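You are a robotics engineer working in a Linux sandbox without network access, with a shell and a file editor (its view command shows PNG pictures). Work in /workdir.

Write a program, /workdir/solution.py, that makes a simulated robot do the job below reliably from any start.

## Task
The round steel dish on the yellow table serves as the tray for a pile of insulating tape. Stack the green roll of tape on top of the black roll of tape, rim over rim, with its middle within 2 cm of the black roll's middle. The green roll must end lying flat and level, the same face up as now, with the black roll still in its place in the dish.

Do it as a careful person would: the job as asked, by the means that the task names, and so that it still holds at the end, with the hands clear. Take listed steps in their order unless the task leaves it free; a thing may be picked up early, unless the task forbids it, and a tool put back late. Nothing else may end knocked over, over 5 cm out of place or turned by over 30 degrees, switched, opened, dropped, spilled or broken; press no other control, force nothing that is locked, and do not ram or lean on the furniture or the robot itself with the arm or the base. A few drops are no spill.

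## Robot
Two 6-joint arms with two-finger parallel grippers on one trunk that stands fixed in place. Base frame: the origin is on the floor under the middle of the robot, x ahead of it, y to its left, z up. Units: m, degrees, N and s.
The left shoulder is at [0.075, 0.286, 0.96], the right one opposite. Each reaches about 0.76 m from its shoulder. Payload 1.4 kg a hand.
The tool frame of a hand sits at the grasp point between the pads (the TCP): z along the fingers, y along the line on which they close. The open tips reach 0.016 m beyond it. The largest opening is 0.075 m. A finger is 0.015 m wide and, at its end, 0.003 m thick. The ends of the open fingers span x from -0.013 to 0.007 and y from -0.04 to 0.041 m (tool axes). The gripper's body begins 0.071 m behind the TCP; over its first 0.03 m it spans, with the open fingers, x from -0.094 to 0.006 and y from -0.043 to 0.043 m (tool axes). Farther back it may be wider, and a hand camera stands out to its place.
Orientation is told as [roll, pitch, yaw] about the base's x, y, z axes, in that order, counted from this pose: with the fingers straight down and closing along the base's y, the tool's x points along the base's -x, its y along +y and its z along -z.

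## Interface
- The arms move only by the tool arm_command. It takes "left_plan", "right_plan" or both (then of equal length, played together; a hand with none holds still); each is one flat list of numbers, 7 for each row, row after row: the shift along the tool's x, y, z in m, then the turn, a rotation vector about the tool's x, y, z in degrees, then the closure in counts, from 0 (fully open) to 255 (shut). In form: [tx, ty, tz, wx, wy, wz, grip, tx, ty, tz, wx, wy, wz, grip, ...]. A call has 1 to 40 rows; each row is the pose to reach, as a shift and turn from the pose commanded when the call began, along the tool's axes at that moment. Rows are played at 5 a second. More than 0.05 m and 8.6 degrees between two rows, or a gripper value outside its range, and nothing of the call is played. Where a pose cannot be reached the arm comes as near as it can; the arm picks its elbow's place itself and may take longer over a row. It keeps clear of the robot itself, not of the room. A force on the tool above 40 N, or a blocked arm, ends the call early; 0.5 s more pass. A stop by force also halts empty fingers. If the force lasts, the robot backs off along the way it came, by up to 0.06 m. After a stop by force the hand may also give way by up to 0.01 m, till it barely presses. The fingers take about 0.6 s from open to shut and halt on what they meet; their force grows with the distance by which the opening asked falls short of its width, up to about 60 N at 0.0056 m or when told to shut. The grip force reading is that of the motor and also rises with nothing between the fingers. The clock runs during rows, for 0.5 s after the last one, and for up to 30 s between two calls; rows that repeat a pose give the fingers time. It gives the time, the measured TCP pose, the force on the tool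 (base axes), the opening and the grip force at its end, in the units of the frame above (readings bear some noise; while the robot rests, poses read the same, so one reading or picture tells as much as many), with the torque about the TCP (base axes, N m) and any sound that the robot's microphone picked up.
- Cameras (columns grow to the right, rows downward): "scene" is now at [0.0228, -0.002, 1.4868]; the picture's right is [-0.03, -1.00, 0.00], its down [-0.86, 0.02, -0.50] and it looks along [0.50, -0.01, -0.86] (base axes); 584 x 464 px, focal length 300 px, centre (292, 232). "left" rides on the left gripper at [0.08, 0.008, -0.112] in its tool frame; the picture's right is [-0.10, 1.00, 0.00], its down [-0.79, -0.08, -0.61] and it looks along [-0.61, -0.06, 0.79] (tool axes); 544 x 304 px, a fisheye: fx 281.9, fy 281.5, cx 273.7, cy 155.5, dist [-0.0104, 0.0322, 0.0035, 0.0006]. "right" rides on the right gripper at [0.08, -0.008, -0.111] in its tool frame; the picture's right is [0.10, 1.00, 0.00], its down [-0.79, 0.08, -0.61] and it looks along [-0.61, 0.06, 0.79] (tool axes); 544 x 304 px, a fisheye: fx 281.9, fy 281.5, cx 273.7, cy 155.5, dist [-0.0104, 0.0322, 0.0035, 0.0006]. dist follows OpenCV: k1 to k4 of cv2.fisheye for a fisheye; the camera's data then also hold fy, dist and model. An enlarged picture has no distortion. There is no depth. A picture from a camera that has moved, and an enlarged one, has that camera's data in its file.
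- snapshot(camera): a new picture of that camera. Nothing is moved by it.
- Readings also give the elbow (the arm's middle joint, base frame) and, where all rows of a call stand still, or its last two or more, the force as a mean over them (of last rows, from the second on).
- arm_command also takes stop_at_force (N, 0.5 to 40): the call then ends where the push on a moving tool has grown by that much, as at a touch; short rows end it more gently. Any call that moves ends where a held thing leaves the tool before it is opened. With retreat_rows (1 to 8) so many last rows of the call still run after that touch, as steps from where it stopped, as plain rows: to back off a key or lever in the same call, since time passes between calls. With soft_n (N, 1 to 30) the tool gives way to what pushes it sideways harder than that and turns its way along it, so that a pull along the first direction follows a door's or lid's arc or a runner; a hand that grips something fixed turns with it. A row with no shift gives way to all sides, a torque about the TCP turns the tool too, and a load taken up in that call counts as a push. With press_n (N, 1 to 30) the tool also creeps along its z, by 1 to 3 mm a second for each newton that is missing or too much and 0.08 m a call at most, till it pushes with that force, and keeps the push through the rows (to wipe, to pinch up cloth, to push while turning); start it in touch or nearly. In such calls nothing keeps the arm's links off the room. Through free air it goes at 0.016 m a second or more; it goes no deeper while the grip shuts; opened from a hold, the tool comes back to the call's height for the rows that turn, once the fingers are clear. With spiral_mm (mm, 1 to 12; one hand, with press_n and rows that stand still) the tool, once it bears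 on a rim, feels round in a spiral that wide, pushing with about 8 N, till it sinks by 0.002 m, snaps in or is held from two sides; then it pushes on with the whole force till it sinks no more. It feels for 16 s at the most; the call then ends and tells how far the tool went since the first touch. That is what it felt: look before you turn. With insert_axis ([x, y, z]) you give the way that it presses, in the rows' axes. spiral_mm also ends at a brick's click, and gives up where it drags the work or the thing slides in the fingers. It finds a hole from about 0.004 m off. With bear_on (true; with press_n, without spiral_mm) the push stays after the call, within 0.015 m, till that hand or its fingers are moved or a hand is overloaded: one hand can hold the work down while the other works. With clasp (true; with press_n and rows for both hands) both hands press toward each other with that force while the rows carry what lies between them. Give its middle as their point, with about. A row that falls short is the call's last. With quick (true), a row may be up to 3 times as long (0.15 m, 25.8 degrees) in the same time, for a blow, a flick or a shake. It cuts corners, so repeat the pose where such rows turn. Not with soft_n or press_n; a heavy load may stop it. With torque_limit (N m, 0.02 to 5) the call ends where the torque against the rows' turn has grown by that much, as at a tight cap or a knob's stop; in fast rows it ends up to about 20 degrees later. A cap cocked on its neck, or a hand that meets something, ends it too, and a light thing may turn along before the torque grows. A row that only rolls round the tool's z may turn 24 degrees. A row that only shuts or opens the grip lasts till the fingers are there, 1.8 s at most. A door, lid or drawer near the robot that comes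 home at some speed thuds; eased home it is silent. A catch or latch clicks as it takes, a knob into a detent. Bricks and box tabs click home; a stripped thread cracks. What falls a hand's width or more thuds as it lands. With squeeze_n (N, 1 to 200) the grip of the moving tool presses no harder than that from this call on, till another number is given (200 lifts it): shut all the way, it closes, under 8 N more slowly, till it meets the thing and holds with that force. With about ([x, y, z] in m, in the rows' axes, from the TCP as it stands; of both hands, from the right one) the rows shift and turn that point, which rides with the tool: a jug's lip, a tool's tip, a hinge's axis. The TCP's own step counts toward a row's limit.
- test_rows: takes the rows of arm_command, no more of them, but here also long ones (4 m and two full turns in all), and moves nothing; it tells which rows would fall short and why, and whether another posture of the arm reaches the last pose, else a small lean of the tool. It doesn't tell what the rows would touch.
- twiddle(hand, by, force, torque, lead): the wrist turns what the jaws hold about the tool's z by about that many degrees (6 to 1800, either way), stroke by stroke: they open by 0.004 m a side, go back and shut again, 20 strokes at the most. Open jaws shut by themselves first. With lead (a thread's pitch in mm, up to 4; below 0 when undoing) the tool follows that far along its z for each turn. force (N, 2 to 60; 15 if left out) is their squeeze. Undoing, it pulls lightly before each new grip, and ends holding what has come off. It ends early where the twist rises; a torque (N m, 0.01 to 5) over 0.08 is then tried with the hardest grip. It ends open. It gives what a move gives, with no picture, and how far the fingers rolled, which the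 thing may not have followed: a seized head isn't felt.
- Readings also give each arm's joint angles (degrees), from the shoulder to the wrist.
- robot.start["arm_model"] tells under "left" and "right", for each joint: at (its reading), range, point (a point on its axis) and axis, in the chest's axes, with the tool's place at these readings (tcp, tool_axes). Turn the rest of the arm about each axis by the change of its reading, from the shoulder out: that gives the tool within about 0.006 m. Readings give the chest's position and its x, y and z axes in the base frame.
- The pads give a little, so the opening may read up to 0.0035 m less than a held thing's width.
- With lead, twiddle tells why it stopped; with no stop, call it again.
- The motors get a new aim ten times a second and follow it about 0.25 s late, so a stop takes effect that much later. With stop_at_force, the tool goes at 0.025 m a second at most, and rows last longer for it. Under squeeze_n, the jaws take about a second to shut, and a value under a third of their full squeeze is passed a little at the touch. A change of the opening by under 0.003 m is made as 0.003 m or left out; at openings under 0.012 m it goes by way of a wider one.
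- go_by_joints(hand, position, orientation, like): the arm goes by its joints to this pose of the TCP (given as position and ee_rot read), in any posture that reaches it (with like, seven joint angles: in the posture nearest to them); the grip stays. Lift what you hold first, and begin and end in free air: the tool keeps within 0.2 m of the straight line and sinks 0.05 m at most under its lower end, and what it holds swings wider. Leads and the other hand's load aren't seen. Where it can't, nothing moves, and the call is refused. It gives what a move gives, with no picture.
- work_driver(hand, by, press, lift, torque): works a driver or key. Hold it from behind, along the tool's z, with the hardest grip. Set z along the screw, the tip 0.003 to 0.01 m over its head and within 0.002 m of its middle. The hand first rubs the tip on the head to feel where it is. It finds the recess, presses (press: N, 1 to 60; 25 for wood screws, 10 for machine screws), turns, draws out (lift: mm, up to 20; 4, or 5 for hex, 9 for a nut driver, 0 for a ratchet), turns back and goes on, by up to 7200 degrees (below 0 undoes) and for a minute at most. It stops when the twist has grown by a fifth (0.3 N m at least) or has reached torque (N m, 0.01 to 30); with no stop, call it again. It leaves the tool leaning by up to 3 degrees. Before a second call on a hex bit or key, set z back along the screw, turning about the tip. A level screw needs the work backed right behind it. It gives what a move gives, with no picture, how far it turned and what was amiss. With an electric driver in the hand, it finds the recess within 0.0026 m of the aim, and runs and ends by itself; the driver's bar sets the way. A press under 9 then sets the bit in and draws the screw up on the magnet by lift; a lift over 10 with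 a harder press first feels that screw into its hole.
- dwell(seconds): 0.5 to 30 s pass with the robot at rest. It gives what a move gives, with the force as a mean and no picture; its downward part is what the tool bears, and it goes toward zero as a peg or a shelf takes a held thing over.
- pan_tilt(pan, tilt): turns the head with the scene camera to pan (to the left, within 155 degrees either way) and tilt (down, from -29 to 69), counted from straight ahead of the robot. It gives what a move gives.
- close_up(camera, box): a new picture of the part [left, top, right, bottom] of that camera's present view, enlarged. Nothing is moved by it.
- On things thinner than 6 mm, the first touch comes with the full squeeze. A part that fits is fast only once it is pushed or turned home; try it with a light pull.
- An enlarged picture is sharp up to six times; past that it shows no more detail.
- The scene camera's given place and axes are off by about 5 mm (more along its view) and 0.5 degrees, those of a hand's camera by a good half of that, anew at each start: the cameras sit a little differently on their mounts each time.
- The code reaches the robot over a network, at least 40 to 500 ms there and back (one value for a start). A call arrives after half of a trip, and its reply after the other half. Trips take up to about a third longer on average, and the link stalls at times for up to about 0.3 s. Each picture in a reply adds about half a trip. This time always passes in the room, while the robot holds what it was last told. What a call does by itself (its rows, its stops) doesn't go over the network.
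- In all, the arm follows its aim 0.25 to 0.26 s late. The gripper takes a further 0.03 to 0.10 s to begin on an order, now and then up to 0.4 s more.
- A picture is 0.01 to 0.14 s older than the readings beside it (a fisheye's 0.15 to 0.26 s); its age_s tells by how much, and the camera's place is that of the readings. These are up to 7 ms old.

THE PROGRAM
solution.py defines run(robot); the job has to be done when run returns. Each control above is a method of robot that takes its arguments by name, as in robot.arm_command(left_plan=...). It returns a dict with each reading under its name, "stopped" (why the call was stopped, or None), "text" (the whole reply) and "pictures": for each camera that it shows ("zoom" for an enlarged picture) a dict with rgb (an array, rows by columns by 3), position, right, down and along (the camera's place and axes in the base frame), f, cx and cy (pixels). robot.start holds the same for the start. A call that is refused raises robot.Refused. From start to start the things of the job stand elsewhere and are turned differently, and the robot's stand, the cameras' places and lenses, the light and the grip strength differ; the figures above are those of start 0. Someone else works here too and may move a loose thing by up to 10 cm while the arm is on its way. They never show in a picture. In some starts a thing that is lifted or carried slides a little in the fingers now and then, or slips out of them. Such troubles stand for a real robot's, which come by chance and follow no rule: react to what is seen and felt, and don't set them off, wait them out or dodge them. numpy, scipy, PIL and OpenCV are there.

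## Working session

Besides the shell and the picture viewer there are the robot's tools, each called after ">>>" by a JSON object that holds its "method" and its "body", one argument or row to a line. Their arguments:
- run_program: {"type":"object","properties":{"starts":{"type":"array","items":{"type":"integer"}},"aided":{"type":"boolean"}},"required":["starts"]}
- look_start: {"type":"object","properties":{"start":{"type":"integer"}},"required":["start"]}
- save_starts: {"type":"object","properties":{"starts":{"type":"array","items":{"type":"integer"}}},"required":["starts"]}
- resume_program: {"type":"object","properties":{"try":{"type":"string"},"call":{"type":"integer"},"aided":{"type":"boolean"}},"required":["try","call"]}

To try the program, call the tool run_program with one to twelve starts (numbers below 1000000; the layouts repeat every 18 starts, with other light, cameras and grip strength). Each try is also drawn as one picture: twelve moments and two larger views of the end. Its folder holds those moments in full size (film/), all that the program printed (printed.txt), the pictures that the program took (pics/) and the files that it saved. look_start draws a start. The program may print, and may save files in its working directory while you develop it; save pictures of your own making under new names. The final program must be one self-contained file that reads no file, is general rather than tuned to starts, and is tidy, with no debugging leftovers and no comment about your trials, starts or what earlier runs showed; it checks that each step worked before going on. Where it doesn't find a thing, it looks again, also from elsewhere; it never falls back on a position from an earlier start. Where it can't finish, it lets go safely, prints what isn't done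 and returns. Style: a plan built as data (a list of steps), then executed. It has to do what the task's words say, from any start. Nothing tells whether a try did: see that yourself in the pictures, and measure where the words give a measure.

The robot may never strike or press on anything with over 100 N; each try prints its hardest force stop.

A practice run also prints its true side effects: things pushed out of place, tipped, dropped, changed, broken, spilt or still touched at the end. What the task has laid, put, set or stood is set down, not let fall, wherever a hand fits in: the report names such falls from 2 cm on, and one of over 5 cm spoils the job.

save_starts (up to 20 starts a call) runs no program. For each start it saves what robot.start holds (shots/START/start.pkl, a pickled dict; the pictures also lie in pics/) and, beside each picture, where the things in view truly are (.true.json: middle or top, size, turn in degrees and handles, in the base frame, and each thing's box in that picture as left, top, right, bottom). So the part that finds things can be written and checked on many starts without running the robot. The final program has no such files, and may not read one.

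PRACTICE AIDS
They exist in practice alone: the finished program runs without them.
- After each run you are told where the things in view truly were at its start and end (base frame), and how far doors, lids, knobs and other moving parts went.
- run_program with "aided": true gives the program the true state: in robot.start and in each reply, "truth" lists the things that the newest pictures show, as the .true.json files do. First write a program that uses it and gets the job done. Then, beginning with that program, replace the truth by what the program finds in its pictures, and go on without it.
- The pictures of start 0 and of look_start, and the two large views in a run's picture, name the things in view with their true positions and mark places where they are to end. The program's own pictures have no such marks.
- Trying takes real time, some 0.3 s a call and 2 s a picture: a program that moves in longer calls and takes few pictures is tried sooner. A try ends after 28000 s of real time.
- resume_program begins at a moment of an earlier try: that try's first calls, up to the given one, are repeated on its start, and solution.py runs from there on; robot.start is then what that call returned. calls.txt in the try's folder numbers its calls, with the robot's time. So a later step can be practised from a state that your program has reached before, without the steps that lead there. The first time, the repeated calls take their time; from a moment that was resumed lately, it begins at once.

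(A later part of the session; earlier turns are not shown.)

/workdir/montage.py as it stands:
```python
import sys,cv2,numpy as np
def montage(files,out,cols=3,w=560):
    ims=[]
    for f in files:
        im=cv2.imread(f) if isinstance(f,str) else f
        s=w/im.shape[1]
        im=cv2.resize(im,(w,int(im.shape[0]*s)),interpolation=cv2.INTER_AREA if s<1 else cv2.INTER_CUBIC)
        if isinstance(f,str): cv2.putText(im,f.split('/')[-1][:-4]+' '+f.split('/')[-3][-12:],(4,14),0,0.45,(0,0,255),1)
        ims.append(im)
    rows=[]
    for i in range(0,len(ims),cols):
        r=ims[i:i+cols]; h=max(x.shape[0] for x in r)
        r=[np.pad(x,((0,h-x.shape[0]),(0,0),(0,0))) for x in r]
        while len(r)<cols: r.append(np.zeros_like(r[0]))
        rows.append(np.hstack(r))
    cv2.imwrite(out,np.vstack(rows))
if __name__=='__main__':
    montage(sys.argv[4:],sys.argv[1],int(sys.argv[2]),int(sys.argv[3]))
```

View /workdir/runs/026_start202/film.png

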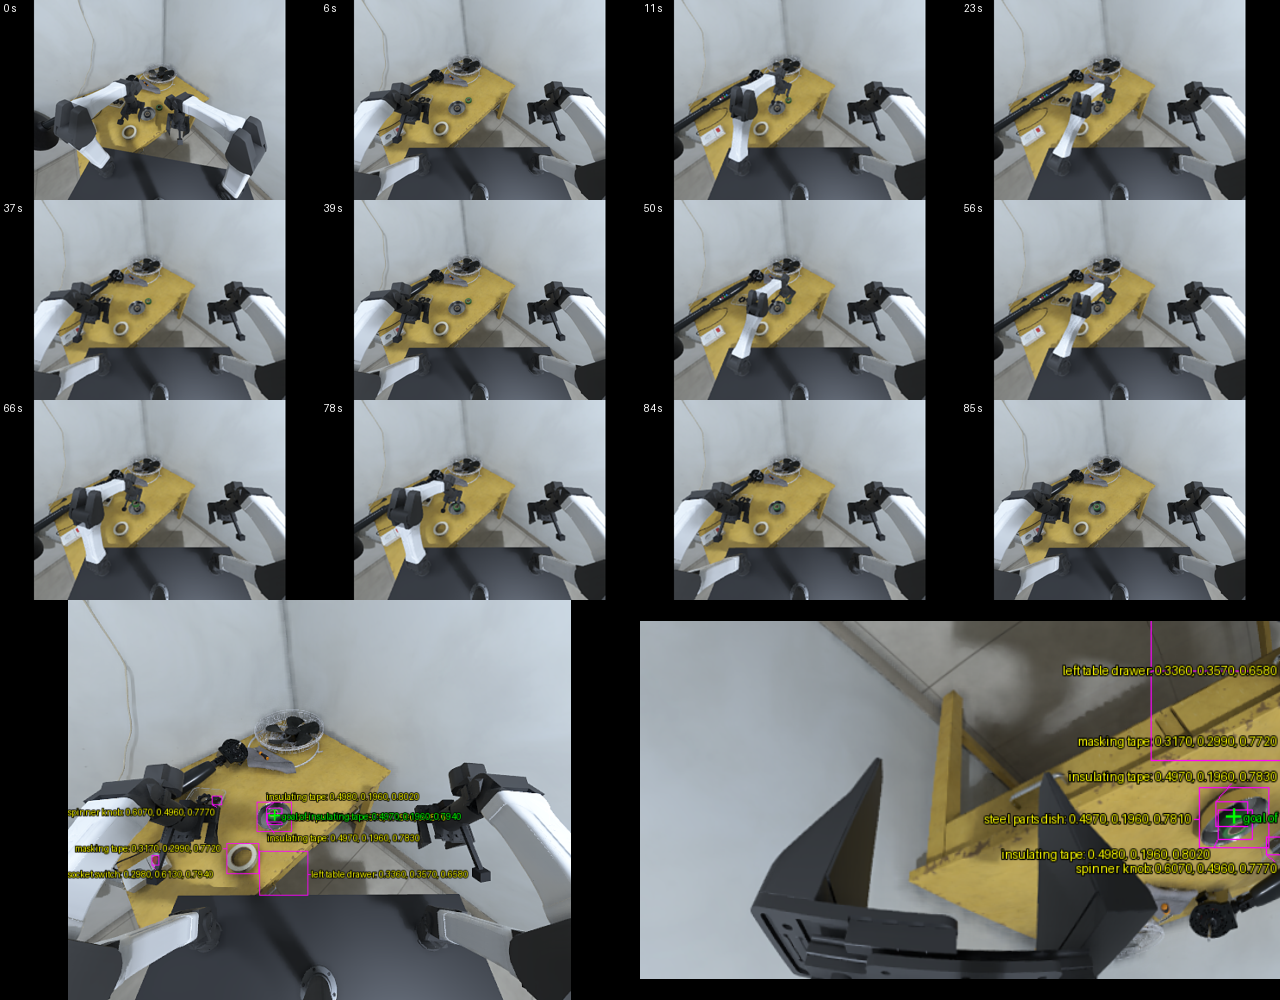

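>>> {"method": "run_program", "body": {
  "starts": [209,210,211,212,213,214,215,216,217],
  "aided": false
}}

```text
start 209: the program ran to its end; ended at 103 s after 78 calls; force stops 0; side effects: none; picture: runs/027_start209/film.png
truly, at the start (base frame, m): insulating tape middle [0.573, -0.095, 0.769], turned 11.0 degrees; insulating tape middle [0.474, 0.218, 0.783], turned -45.0 degrees; masking tape middle [0.294, 0.321, 0.772], turned -45.0 degrees; steel parts dish middle [0.474, 0.218, 0.781], turned -45.0 degrees; left table drawer middle [0.336, 0.357, 0.658], slid to 0.0 (shut 0.0, open 0.34)
truly, at the end (base frame, m): insulating tape middle [0.479, 0.223, 0.802], turned 18.0 degrees; insulating tape middle [0.475, 0.219, 0.783], turned -45.0 degrees; masking tape middle [0.294, 0.321, 0.772], turned -45.0 degrees; steel parts dish middle [0.474, 0.218, 0.781], turned -45.0 degrees; left table drawer middle [0.336, 0.357, 0.658], slid to 0.0 (shut 0.0, open 0.34); socket switch middle [0.299, 0.613, 0.794], turned to -12.0 degrees (shut -12.0, open 12.0); spinner knob middle [0.607, 0.496, 0.777], turned -45.0 degrees
truly, parts that move: left table drawer slides from 0 (shut) to 340 (open) mm: 0 at the start, 0 to 0 on the way, 0 at the end; socket switch turns from -12 (shut) to 12 (open) degrees: -12 at the start, -12 to -12 on the way, -12 at the end; right table drawer slides from 0 (shut) to 340 (open) mm: 0 at the start, 0 to 0 on the way, 0 at the end; ring clasp turns from 0 (shut) to 70 (open) degrees: 50 at the start, 50 to 50 on the way, 50 at the end; tilt knob turns from -180 (shut) to 90 (open) degrees: -0 at the start, -0 to -0 on the way, -0 at the end; motor shaft turns from 0 (shut) to 360 (open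) degrees: 0 at the start, 0 to 0 on the way, 0 at the end
could not put the fingers round it: the left hand does not see the green roll where it lay
could not lift it: the right arm stopped: stopped in row 8 (right hand): the held thing left the tool; the commanded pose is now the measured one
The green roll lies on the black one.

start 210: the program ran to its end; ended at 96 s after 76 calls; force stops 0; side effects: none; picture: runs/027_start210/film.png
truly, at the start (base frame, m): insulating tape middle [0.657, -0.108, 0.769], turned 86.0 degrees; insulating tape middle [0.463, 0.159, 0.783], turned -45.0 degrees; masking tape middle [0.283, 0.262, 0.772], turned -45.0 degrees; steel parts dish middle [0.463, 0.159, 0.781], turned -45.0 degrees; left table drawer middle [0.3, 0.322, 0.658], slid to 0.0 (shut 0.0, open 0.34); cover screw middle [0.518, 0.465, 0.767], turned 120.0 degrees; spinner knob middle [0.572, 0.461, 0.777], turned -45.0 degrees; parts tub middle [0.558, 0.501, 0.78], turned 173.0 degrees; right table drawer middle [0.686, -0.064, 0.658], slid to 0.0 (shut 0.0, open 0.34); socket switch middle [0.263, 0.577, 0.794], turned to -12.0 degrees (shut -12.0, open 12.0); guard nut middle [0.577, 0.523, 0.77], turned -37.0 degrees
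truly, at the end (base frame, m): insulating tape middle [0.466, 0.162, 0.802], turned 107.0 degrees; insulating tape middle [0.463, 0.159, 0.783], turned -45.0 degrees; masking tape middle [0.283, 0.262, 0.772], turned -45.0 degrees; socket switch middle [0.263, 0.577, 0.794], turned to -12.0 degrees (shut -12.0, open 12.0); left table drawer middle [0.3, 0.322, 0.658], slid to 0.0 (shut 0.0, open 0.34); steel parts dish middle [0.463, 0.159, 0.781], turned -45.0 degrees; spinner knob middle [0.572, 0.461, 0.777], turned -45.0 degrees; parts tub middle [0.558, 0.501, 0.78], turned 173.0 degrees; guard nut middle [0.577, 0.523, 0.77], turned -37.0 degrees
truly, parts that move: left table drawer slides from 0 (shut) to 340 (open) mm: 0 at the start, 0 to 0 on the way, 0 at the end; right table drawer slides from 0 (shut) to 340 (open) mm: 0 at the start, 0 to 0 on the way, 0 at the end; socket switch turns from -12 (shut) to 12 (open) degrees: -12 at the start, -12 to -12 on the way, -12 at the end; ring clasp turns from 0 (shut) to 70 (open) degrees: 50 at the start, 50 to 50 on the way, 50 at the end; tilt knob turns from -180 (shut) to 90 (open) degrees: -0 at the start, -0 to -0 on the way, -0 at the end; motor shaft turns from 0 (shut) to 360 (open) degrees: 0 at the start, 0 to 0 on the way, 0 at the end
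could not lift it: the right arm stopped: stopped in row 8 (right hand): the held thing left the tool; the commanded pose is now the measured one
could not put the fingers round it: the right hand does not see the green roll where it lay
The green roll lies on the black one.

start 211: the program ran to its end; ended at 56 s after 39 calls; force stops 0; side effects: none; picture: runs/027_start211/film.png
truly, at the start (base frame, m): insulating tape middle [0.624, -0.037, 0.769], turned 99.0 degrees; insulating tape middle [0.497, 0.144, 0.783], turned -45.0 degrees; masking tape middle [0.317, 0.246, 0.772], turned -45.0 degrees; steel parts dish middle [0.497, 0.144, 0.781], turned -45.0 degrees; left table drawer middle [0.336, 0.357, 0.658], slid to 0.0 (shut 0.0, open 0.34)
truly, at the end (base frame, m): insulating tape middle [0.499, 0.146, 0.802], turned 122.0 degrees; insulating tape middle [0.497, 0.144, 0.783], turned -45.0 degrees; masking tape middle [0.317, 0.246, 0.772], turned -45.0 degrees; left table drawer middle [0.336, 0.357, 0.658], slid to 0.0 (shut 0.0, open 0.34); socket switch middle [0.299, 0.613, 0.794], turned to -12.0 degrees (shut -12.0, open 12.0); steel parts dish middle [0.497, 0.144, 0.781], turned -45.0 degrees; spinner knob middle [0.607, 0.496, 0.777], turned -45.0 degrees
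truly, parts that move: left table drawer slides from 0 (shut) to 340 (open) mm: 0 at the start, 0 to 0 on the way, 0 at the end; socket switch turns from -12 (shut) to 12 (open) degrees: -12 at the start, -12 to -12 on the way, -12 at the end; right table drawer slides from 0 (shut) to 340 (open) mm: 0 at the start, 0 to 0 on the way, 0 at the end; ring clasp turns from 0 (shut) to 70 (open) degrees: 50 at the start, 50 to 50 on the way, 50 at the end
The green roll lies on the black one.

start 212: the program ran to its end; ended at 86 s after 63 calls; force stops 0; side effects: none; picture: runs/027_start212/film.png
truly, at the start (base frame, m): insulating tape middle [0.66, 0.005, 0.769], turned 102.0 degrees; insulating tape middle [0.537, 0.156, 0.783], turned -45.0 degrees; masking tape middle [0.357, 0.258, 0.772], turned -45.0 degrees; steel parts dish middle [0.537, 0.156, 0.781], turned -45.0 degrees; left table drawer middle [0.406, 0.286, 0.658], slid to 0.0 (shut 0.0, open 0.34); socket switch middle [0.369, 0.542, 0.794], turned to -12.0 degrees (shut -12.0, open 12.0); spinner knob middle [0.677, 0.426, 0.777], turned -45.0 degrees; parts tub middle [0.664, 0.465, 0.78], turned 173.0 degrees; guard nut middle [0.683, 0.488, 0.77], turned -37.0 degrees; high speed button middle [0.679, 0.592, 0.843], slid to -0.0 (shut 0.0, open 0.007); medium speed button middle [0.665, 0.605, 0.841], slid to -0.0 (shut 0.0, open 0.007); low speed button middle [0.651, 0.619, 0.839], slid to -0.0 (shut 0.0, open 0.007); off button middle [0.637, 0.632, 0.837], slid to -0.0 (shut 0.0, open 0.007)
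truly, at the end (base frame, m): insulating tape middle [0.536, 0.155, 0.802], turned 121.0 degrees; insulating tape middle [0.537, 0.156, 0.783], turned -45.0 degrees; masking tape middle [0.357, 0.258, 0.772], turned -45.0 degrees; socket switch middle [0.369, 0.542, 0.794], turned to -12.0 degrees (shut -12.0, open 12.0); left table drawer middle [0.406, 0.286, 0.658], slid to 0.0 (shut 0.0, open 0.34); steel parts dish middle [0.537, 0.156, 0.781], turned -45.0 degrees
truly, parts that move: left table drawer slides from 0 (shut) to 340 (open) mm: 0 at the start, 0 to 0 on the way, 0 at the end; socket switch turns from -12 (shut) to 12 (open) degrees: -12 at the start, -12 to -12 on the way, -12 at the end; high speed button slides from 0 (shut) to 7 (open) mm: -0 at the start, -0 to -0 on the way, -0 at the end; medium speed button slides from 0 (shut) to 7 (open) mm: -0 at the start, -0 to -0 on the way, -0 at the end; low speed button slides from 0 (shut) to 7 (open) mm: -0 at the start, -0 to -0 on the way, -0 at the end; off button slides from 0 (shut) to 7 (open) mm: -0 at the start, -0 to -0 on the way, -0 at the end; right table drawer slides from 0 (shut) to 340 (open) mm: 0 at the start, 0 to 0 on the way, 0 at the end; tilt knob turns from -180 (shut) to 90 (open) degrees: -0 at the start, -0 to -0 on the way, -0 at the end
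could not lift it: the right arm stopped: stopped in row 8 (right hand): the held thing left the tool; the commanded pose is now the measured one
The green roll lies on the black one.

start 213: the program ran to its end; ended at 125 s after 81 calls; force stops 0; side effects: none; picture: runs/027_start213/film.png
truly, at the start (base frame, m): insulating tape middle [0.72, -0.185, 0.769], turned -132.0 degrees; insulating tape middle [0.598, 0.095, 0.783], turned -45.0 degrees; masking tape middle [0.418, 0.197, 0.772], turned -45.0 degrees; steel parts dish middle [0.598, 0.095, 0.781], turned -45.0 degrees
truly, at the end (base frame, m): insulating tape middle [0.601, 0.097, 0.802], turned -116.0 degrees; insulating tape middle [0.598, 0.095, 0.783], turned -45.0 degrees; masking tape middle [0.418, 0.197, 0.772], turned -45.0 degrees; socket switch middle [0.298, 0.613, 0.794], turned to -12.0 degrees (shut -12.0, open 12.0); left table drawer middle [0.336, 0.357, 0.658], slid to 0.0 (shut 0.0, open 0.34); spinner knob middle [0.607, 0.496, 0.777], turned -45.0 degrees
truly, parts that move: socket switch turns from -12 (shut) to 12 (open) degrees: -12 at the start, -12 to -12 on the way, -12 at the end; left table drawer slides from 0 (shut) to 340 (open) mm: 0 at the start, 0 to 0 on the way, 0 at the end; right table drawer slides from 0 (shut) to 340 (open) mm: 0 at the start, 0 to 0 on the way, 0 at the end; ring clasp turns from 0 (shut) to 70 (open) degrees: 50 at the start, 50 to 50 on the way, 50 at the end; motor shaft turns from 0 (shut) to 360 (open) degrees: 0 at the start, 0 to 0 on the way, 0 at the end
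could not put the fingertips to it: the right hand does not see the green roll where it lay
The green roll lies on the black one.

start 214: the program ran to its end; ended at 47 s after 39 calls; force stops 0; side effects: none; picture: runs/027_start214/film.png
truly, at the start (base frame, m): insulating tape middle [0.486, -0.165, 0.769], turned 14.0 degrees; insulating tape middle [0.452, 0.1, 0.783], turned -45.0 degrees; masking tape middle [0.272, 0.202, 0.772], turned -45.0 degrees; steel parts dish middle [0.452, 0.1, 0.781], turned -45.0 degrees; left table drawer middle [0.3, 0.251, 0.658], slid to 0.0 (shut 0.0, open 0.34)
truly, at the end (base frame, m): insulating tape middle [0.457, 0.098, 0.802], turned 35.0 degrees; insulating tape middle [0.452, 0.1, 0.783], turned -45.0 degrees; masking tape middle [0.272, 0.202, 0.772], turned -45.0 degrees; socket switch middle [0.263, 0.507, 0.794], turned to -12.0 degrees (shut -12.0, open 12.0); left table drawer middle [0.3, 0.251, 0.658], slid to 0.0 (shut 0.0, open 0.34); steel parts dish middle [0.452, 0.1, 0.781], turned -45.0 degrees; spinner knob middle [0.572, 0.39, 0.777], turned -45.0 degrees; parts tub middle [0.558, 0.43, 0.78], turned 173.0 degrees; guard nut middle [0.577, 0.452, 0.77], turned -37.0 degrees; off button middle [0.531, 0.596, 0.837], slid to -0.0 (shut 0.0, open 0.007); low speed button middle [0.545, 0.583, 0.839], slid to -0.0 (shut 0.0, open 0.007); medium speed button middle [0.559, 0.57, 0.841], slid to -0.0 (shut 0.0, open 0.007); high speed button middle [0.573, 0.556, 0.843], slid to -0.0 (shut 0.0, open 0.007)
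truly, parts that move: left table drawer slides from 0 (shut) to 340 (open) mm: 0 at the start, 0 to 0 on the way, 0 at the end; socket switch turns from -12 (shut) to 12 (open) degrees: -12 at the start, -12 to -12 on the way, -12 at the end; off button slides from 0 (shut) to 7 (open) mm: -0 at the start, -0 to -0 on the way, -0 at the end; low speed button slides from 0 (shut) to 7 (open) mm: -0 at the start, -0 to -0 on the way, -0 at the end; medium speed button slides from 0 (shut) to 7 (open) mm: -0 at the start, -0 to -0 on the way, -0 at the end; high speed button slides from 0 (shut) to 7 (open) mm: -0 at the start, -0 to -0 on the way, -0 at the end; right table drawer slides from 0 (shut) to 340 (open) mm: 0 at the start, 0 to 0 on the way, 0 at the end; tilt knob turns from -180 (shut) to 90 (open) degrees: -0 at the start, -0 to -0 on the way, -0 at the end
The green roll lies on the black one.

start 215: the program ran to its end; ended at 103 s after 62 calls; force stops 0; side effects: none; picture: runs/027_start215/film.png
truly, at the start (base frame, m): insulating tape middle [0.711, -0.03, 0.769], turned 88.0 degrees; insulating tape middle [0.558, 0.063, 0.783], turned -45.0 degrees; masking tape middle [0.378, 0.166, 0.772], turned -45.0 degrees; steel parts dish middle [0.558, 0.063, 0.781], turned -45.0 degrees; left table drawer middle [0.406, 0.286, 0.658], slid to 0.0 (shut 0.0, open 0.34)
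truly, at the end (base frame, m): insulating tape middle [0.563, 0.067, 0.802], turned 86.0 degrees; insulating tape middle [0.558, 0.063, 0.783], turned -45.0 degrees; masking tape middle [0.378, 0.166, 0.772], turned -45.0 degrees; socket switch middle [0.369, 0.542, 0.794], turned to -12.0 degrees (shut -12.0, open 12.0); left table drawer middle [0.406, 0.286, 0.658], slid to 0.0 (shut 0.0, open 0.34)
truly, parts that move: left table drawer slides from 0 (shut) to 340 (open) mm: 0 at the start, 0 to 0 on the way, 0 at the end; socket switch turns from -12 (shut) to 12 (open) degrees: -12 at the start, -12 to -12 on the way, -12 at the end; right table drawer slides from 0 (shut) to 340 (open) mm: 0 at the start, 0 to 0 on the way, 0 at the end; ring clasp turns from 0 (shut) to 70 (open) degrees: 50 at the start, 50 to 50 on the way, 50 at the end
The green roll lies on the black one.

start 216: the program ran to its end; ended at 90 s after 54 calls; force stops 0; side effects: none; picture: runs/027_start216/film.png
truly, at the start (base frame, m): insulating tape middle [0.596, -0.158, 0.769], turned 13.0 degrees; insulating tape middle [0.496, 0.126, 0.783], turned -45.0 degrees; masking tape middle [0.316, 0.228, 0.772], turned -45.0 degrees; steel parts dish middle [0.496, 0.126, 0.781], turned -45.0 degrees; left table drawer middle [0.336, 0.286, 0.658], slid to 0.0 (shut 0.0, open 0.34)
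truly, at the end (base frame, m): insulating tape middle [0.499, 0.128, 0.802], turned 50.0 degrees; insulating tape middle [0.496, 0.126, 0.783], turned -45.0 degrees; masking tape middle [0.316, 0.228, 0.772], turned -45.0 degrees; socket switch middle [0.299, 0.542, 0.794], turned to -12.0 degrees (shut -12.0, open 12.0); left table drawer middle [0.336, 0.286, 0.658], slid to 0.0 (shut 0.0, open 0.34); steel parts dish middle [0.496, 0.126, 0.781], turned -45.0 degrees; spinner knob middle [0.607, 0.425, 0.777], turned -45.0 degrees; parts tub middle [0.594, 0.465, 0.78], turned 173.0 degrees; guard nut middle [0.613, 0.488, 0.77], turned -37.0 degrees
truly, parts that move: left table drawer slides from 0 (shut) to 340 (open) mm: 0 at the start, 0 to 0 on the way, 0 at the end; socket switch turns from -12 (shut) to 12 (open) degrees: -12 at the start, -12 to -12 on the way, -12 at the end; right table drawer slides from 0 (shut) to 340 (open) mm: 0 at the start, 0 to 0 on the way, 0 at the end; ring clasp turns from 0 (shut) to 70 (open) degrees: 50 at the start, 50 to 50 on the way, 50 at the end; tilt knob turns from -180 (shut) to 90 (open) degrees: -0 at the start, -0 to -0 on the way, -0 at the end; motor shaft turns from 0 (shut) to 360 (open) degrees: 0 at the start, 0 to 0 on the way, 0 at the end
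could not put the fingers round it: the right hand does not see the green roll where it lay
The green roll lies on the black one.

start 217: the program ran to its end; ended at 73 s after 67 calls; force stops 0; side effects: none; picture: runs/027_start217/film.png
truly, at the start (base frame, m): insulating tape middle [0.471, -0.045, 0.769], turned 48.0 degrees; insulating tape middle [0.43, 0.122, 0.783], turned -45.0 degrees; masking tape middle [0.25, 0.224, 0.772], turned -45.0 degrees; steel parts dish middle [0.43, 0.122, 0.781], turned -45.0 degrees; left table drawer middle [0.336, 0.216, 0.658], slid to 0.0 (shut 0.0, open 0.34); socket switch middle [0.299, 0.471, 0.794], turned to -12.0 degrees (shut -12.0, open 12.0); spinner knob middle [0.607, 0.355, 0.777], turned -45.0 degrees; parts tub middle [0.593, 0.395, 0.78], turned 173.0 degrees; guard nut middle [0.612, 0.417, 0.77], turned -37.0 degrees
truly, at the end (base frame, m): insulating tape middle [0.431, 0.123, 0.802], turned 48.0 degrees; insulating tape middle [0.43, 0.122, 0.783], turned -45.0 degrees; masking tape middle [0.25, 0.224, 0.772], turned -45.0 degrees; socket switch middle [0.299, 0.471, 0.794], turned to -12.0 degrees (shut -12.0, open 12.0); steel parts dish middle [0.43, 0.122, 0.781], turned -45.0 degrees; left table drawer middle [0.336, 0.216, 0.658], slid to 0.0 (shut 0.0, open 0.34); parts tub middle [0.593, 0.395, 0.78], turned 173.0 degrees; spinner knob middle [0.607, 0.355, 0.777], turned -45.0 degrees; off button middle [0.566, 0.561, 0.837], slid to -0.0 (shut 0.0, open 0.007); low speed button middle [0.58, 0.548, 0.839], slid to -0.0 (shut 0.0, open 0.007); medium speed button middle [0.594, 0.535, 0.841], slid to -0.0 (shut 0.0, open 0.007); high speed button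 middle [0.608, 0.521, 0.843], slid to -0.0 (shut 0.0, open 0.007); guard nut middle [0.612, 0.417, 0.77], turned -37.0 degrees
truly, parts that move: left table drawer slides from 0 (shut) to 340 (open) mm: 0 at the start, 0 to 0 on the way, 0 at the end; socket switch turns from -12 (shut) to 12 (open) degrees: -12 at the start, -12 to -12 on the way, -12 at the end; off button slides from 0 (shut) to 7 (open) mm: -0 at the start, -0 to -0 on the way, -0 at the end; low speed button slides from 0 (shut) to 7 (open) mm: -0 at the start, -0 to -0 on the way, -0 at the end; medium speed button slides from 0 (shut) to 7 (open) mm: -0 at the start, -0 to -0 on the way, -0 at the end; high speed button slides from 0 (shut) to 7 (open) mm: -0 at the start, -0 to -0 on the way, -0 at the end; right table drawer slides from 0 (shut) to 340 (open) mm: 0 at the start, 0 to 0 on the way, 0 at the end; tilt knob turns from -180 (shut) to 90 (open) degrees: -0 at the start, -0 to -0 on the way, -0 at the end
could not lift it: the right arm stopped: stopped in row 3 (right hand): the held thing left the tool; the commanded pose is now the measured one
The green roll lies on the black one.
```

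```bash
cd /workdir && cmp solution.py runs/027_start217/solution.py && cmp solution.py runs/026_start200/solution.py && echo same; grep -n "open(\|truth\|start[0-9]\|pickle" solution.py; grep -n "print(" solution.py; python - <<'EOF'
import glob
from montage import montage
fs=[sorted(glob.glob(d+'/pics/*_zoom.png'))[-1] for d in sorted(glob.glob('runs/02[67]_start*'))]
montage(fs,'m.png',6,230)
EOF
grep -l "held thing left" runs/02[67]_start*/printed.txt
```

```text
same
981:                print("The green roll lies on the black one.")
987:            print(trouble)
989:    print("Not done: the green roll is not stacked on the black one.")
runs/026_start202/printed.txt
runs/027_start209/printed.txt
runs/027_start210/printed.txt
runs/027_start212/printed.txt
runs/027_start217/printed.txt
```

View /workdir/m.png

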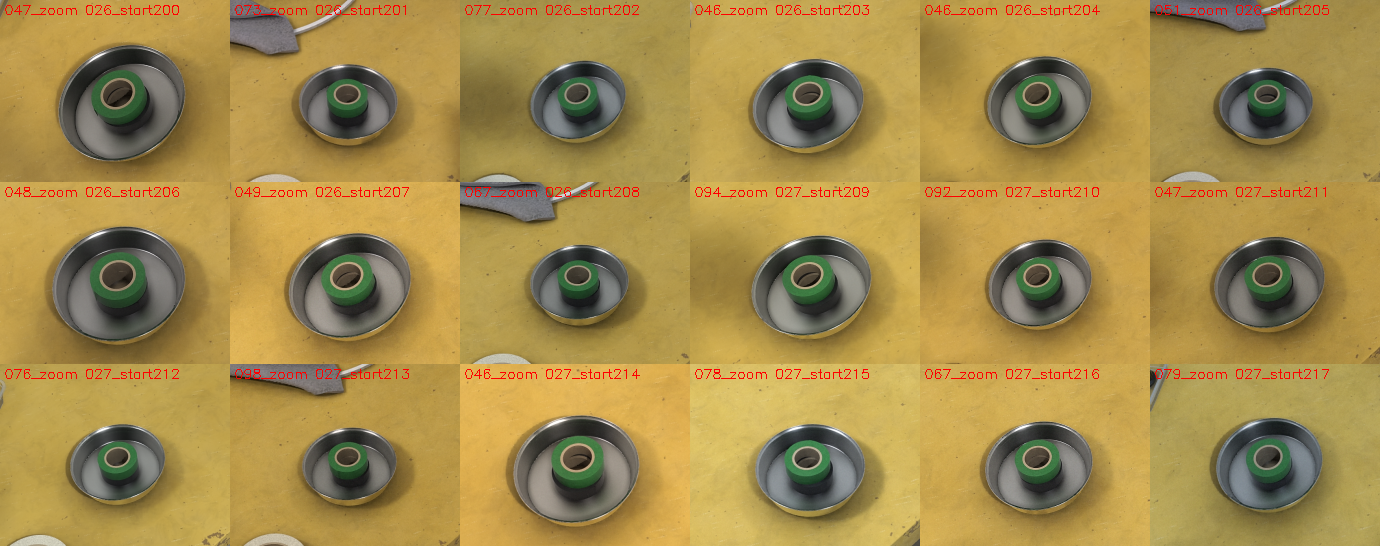

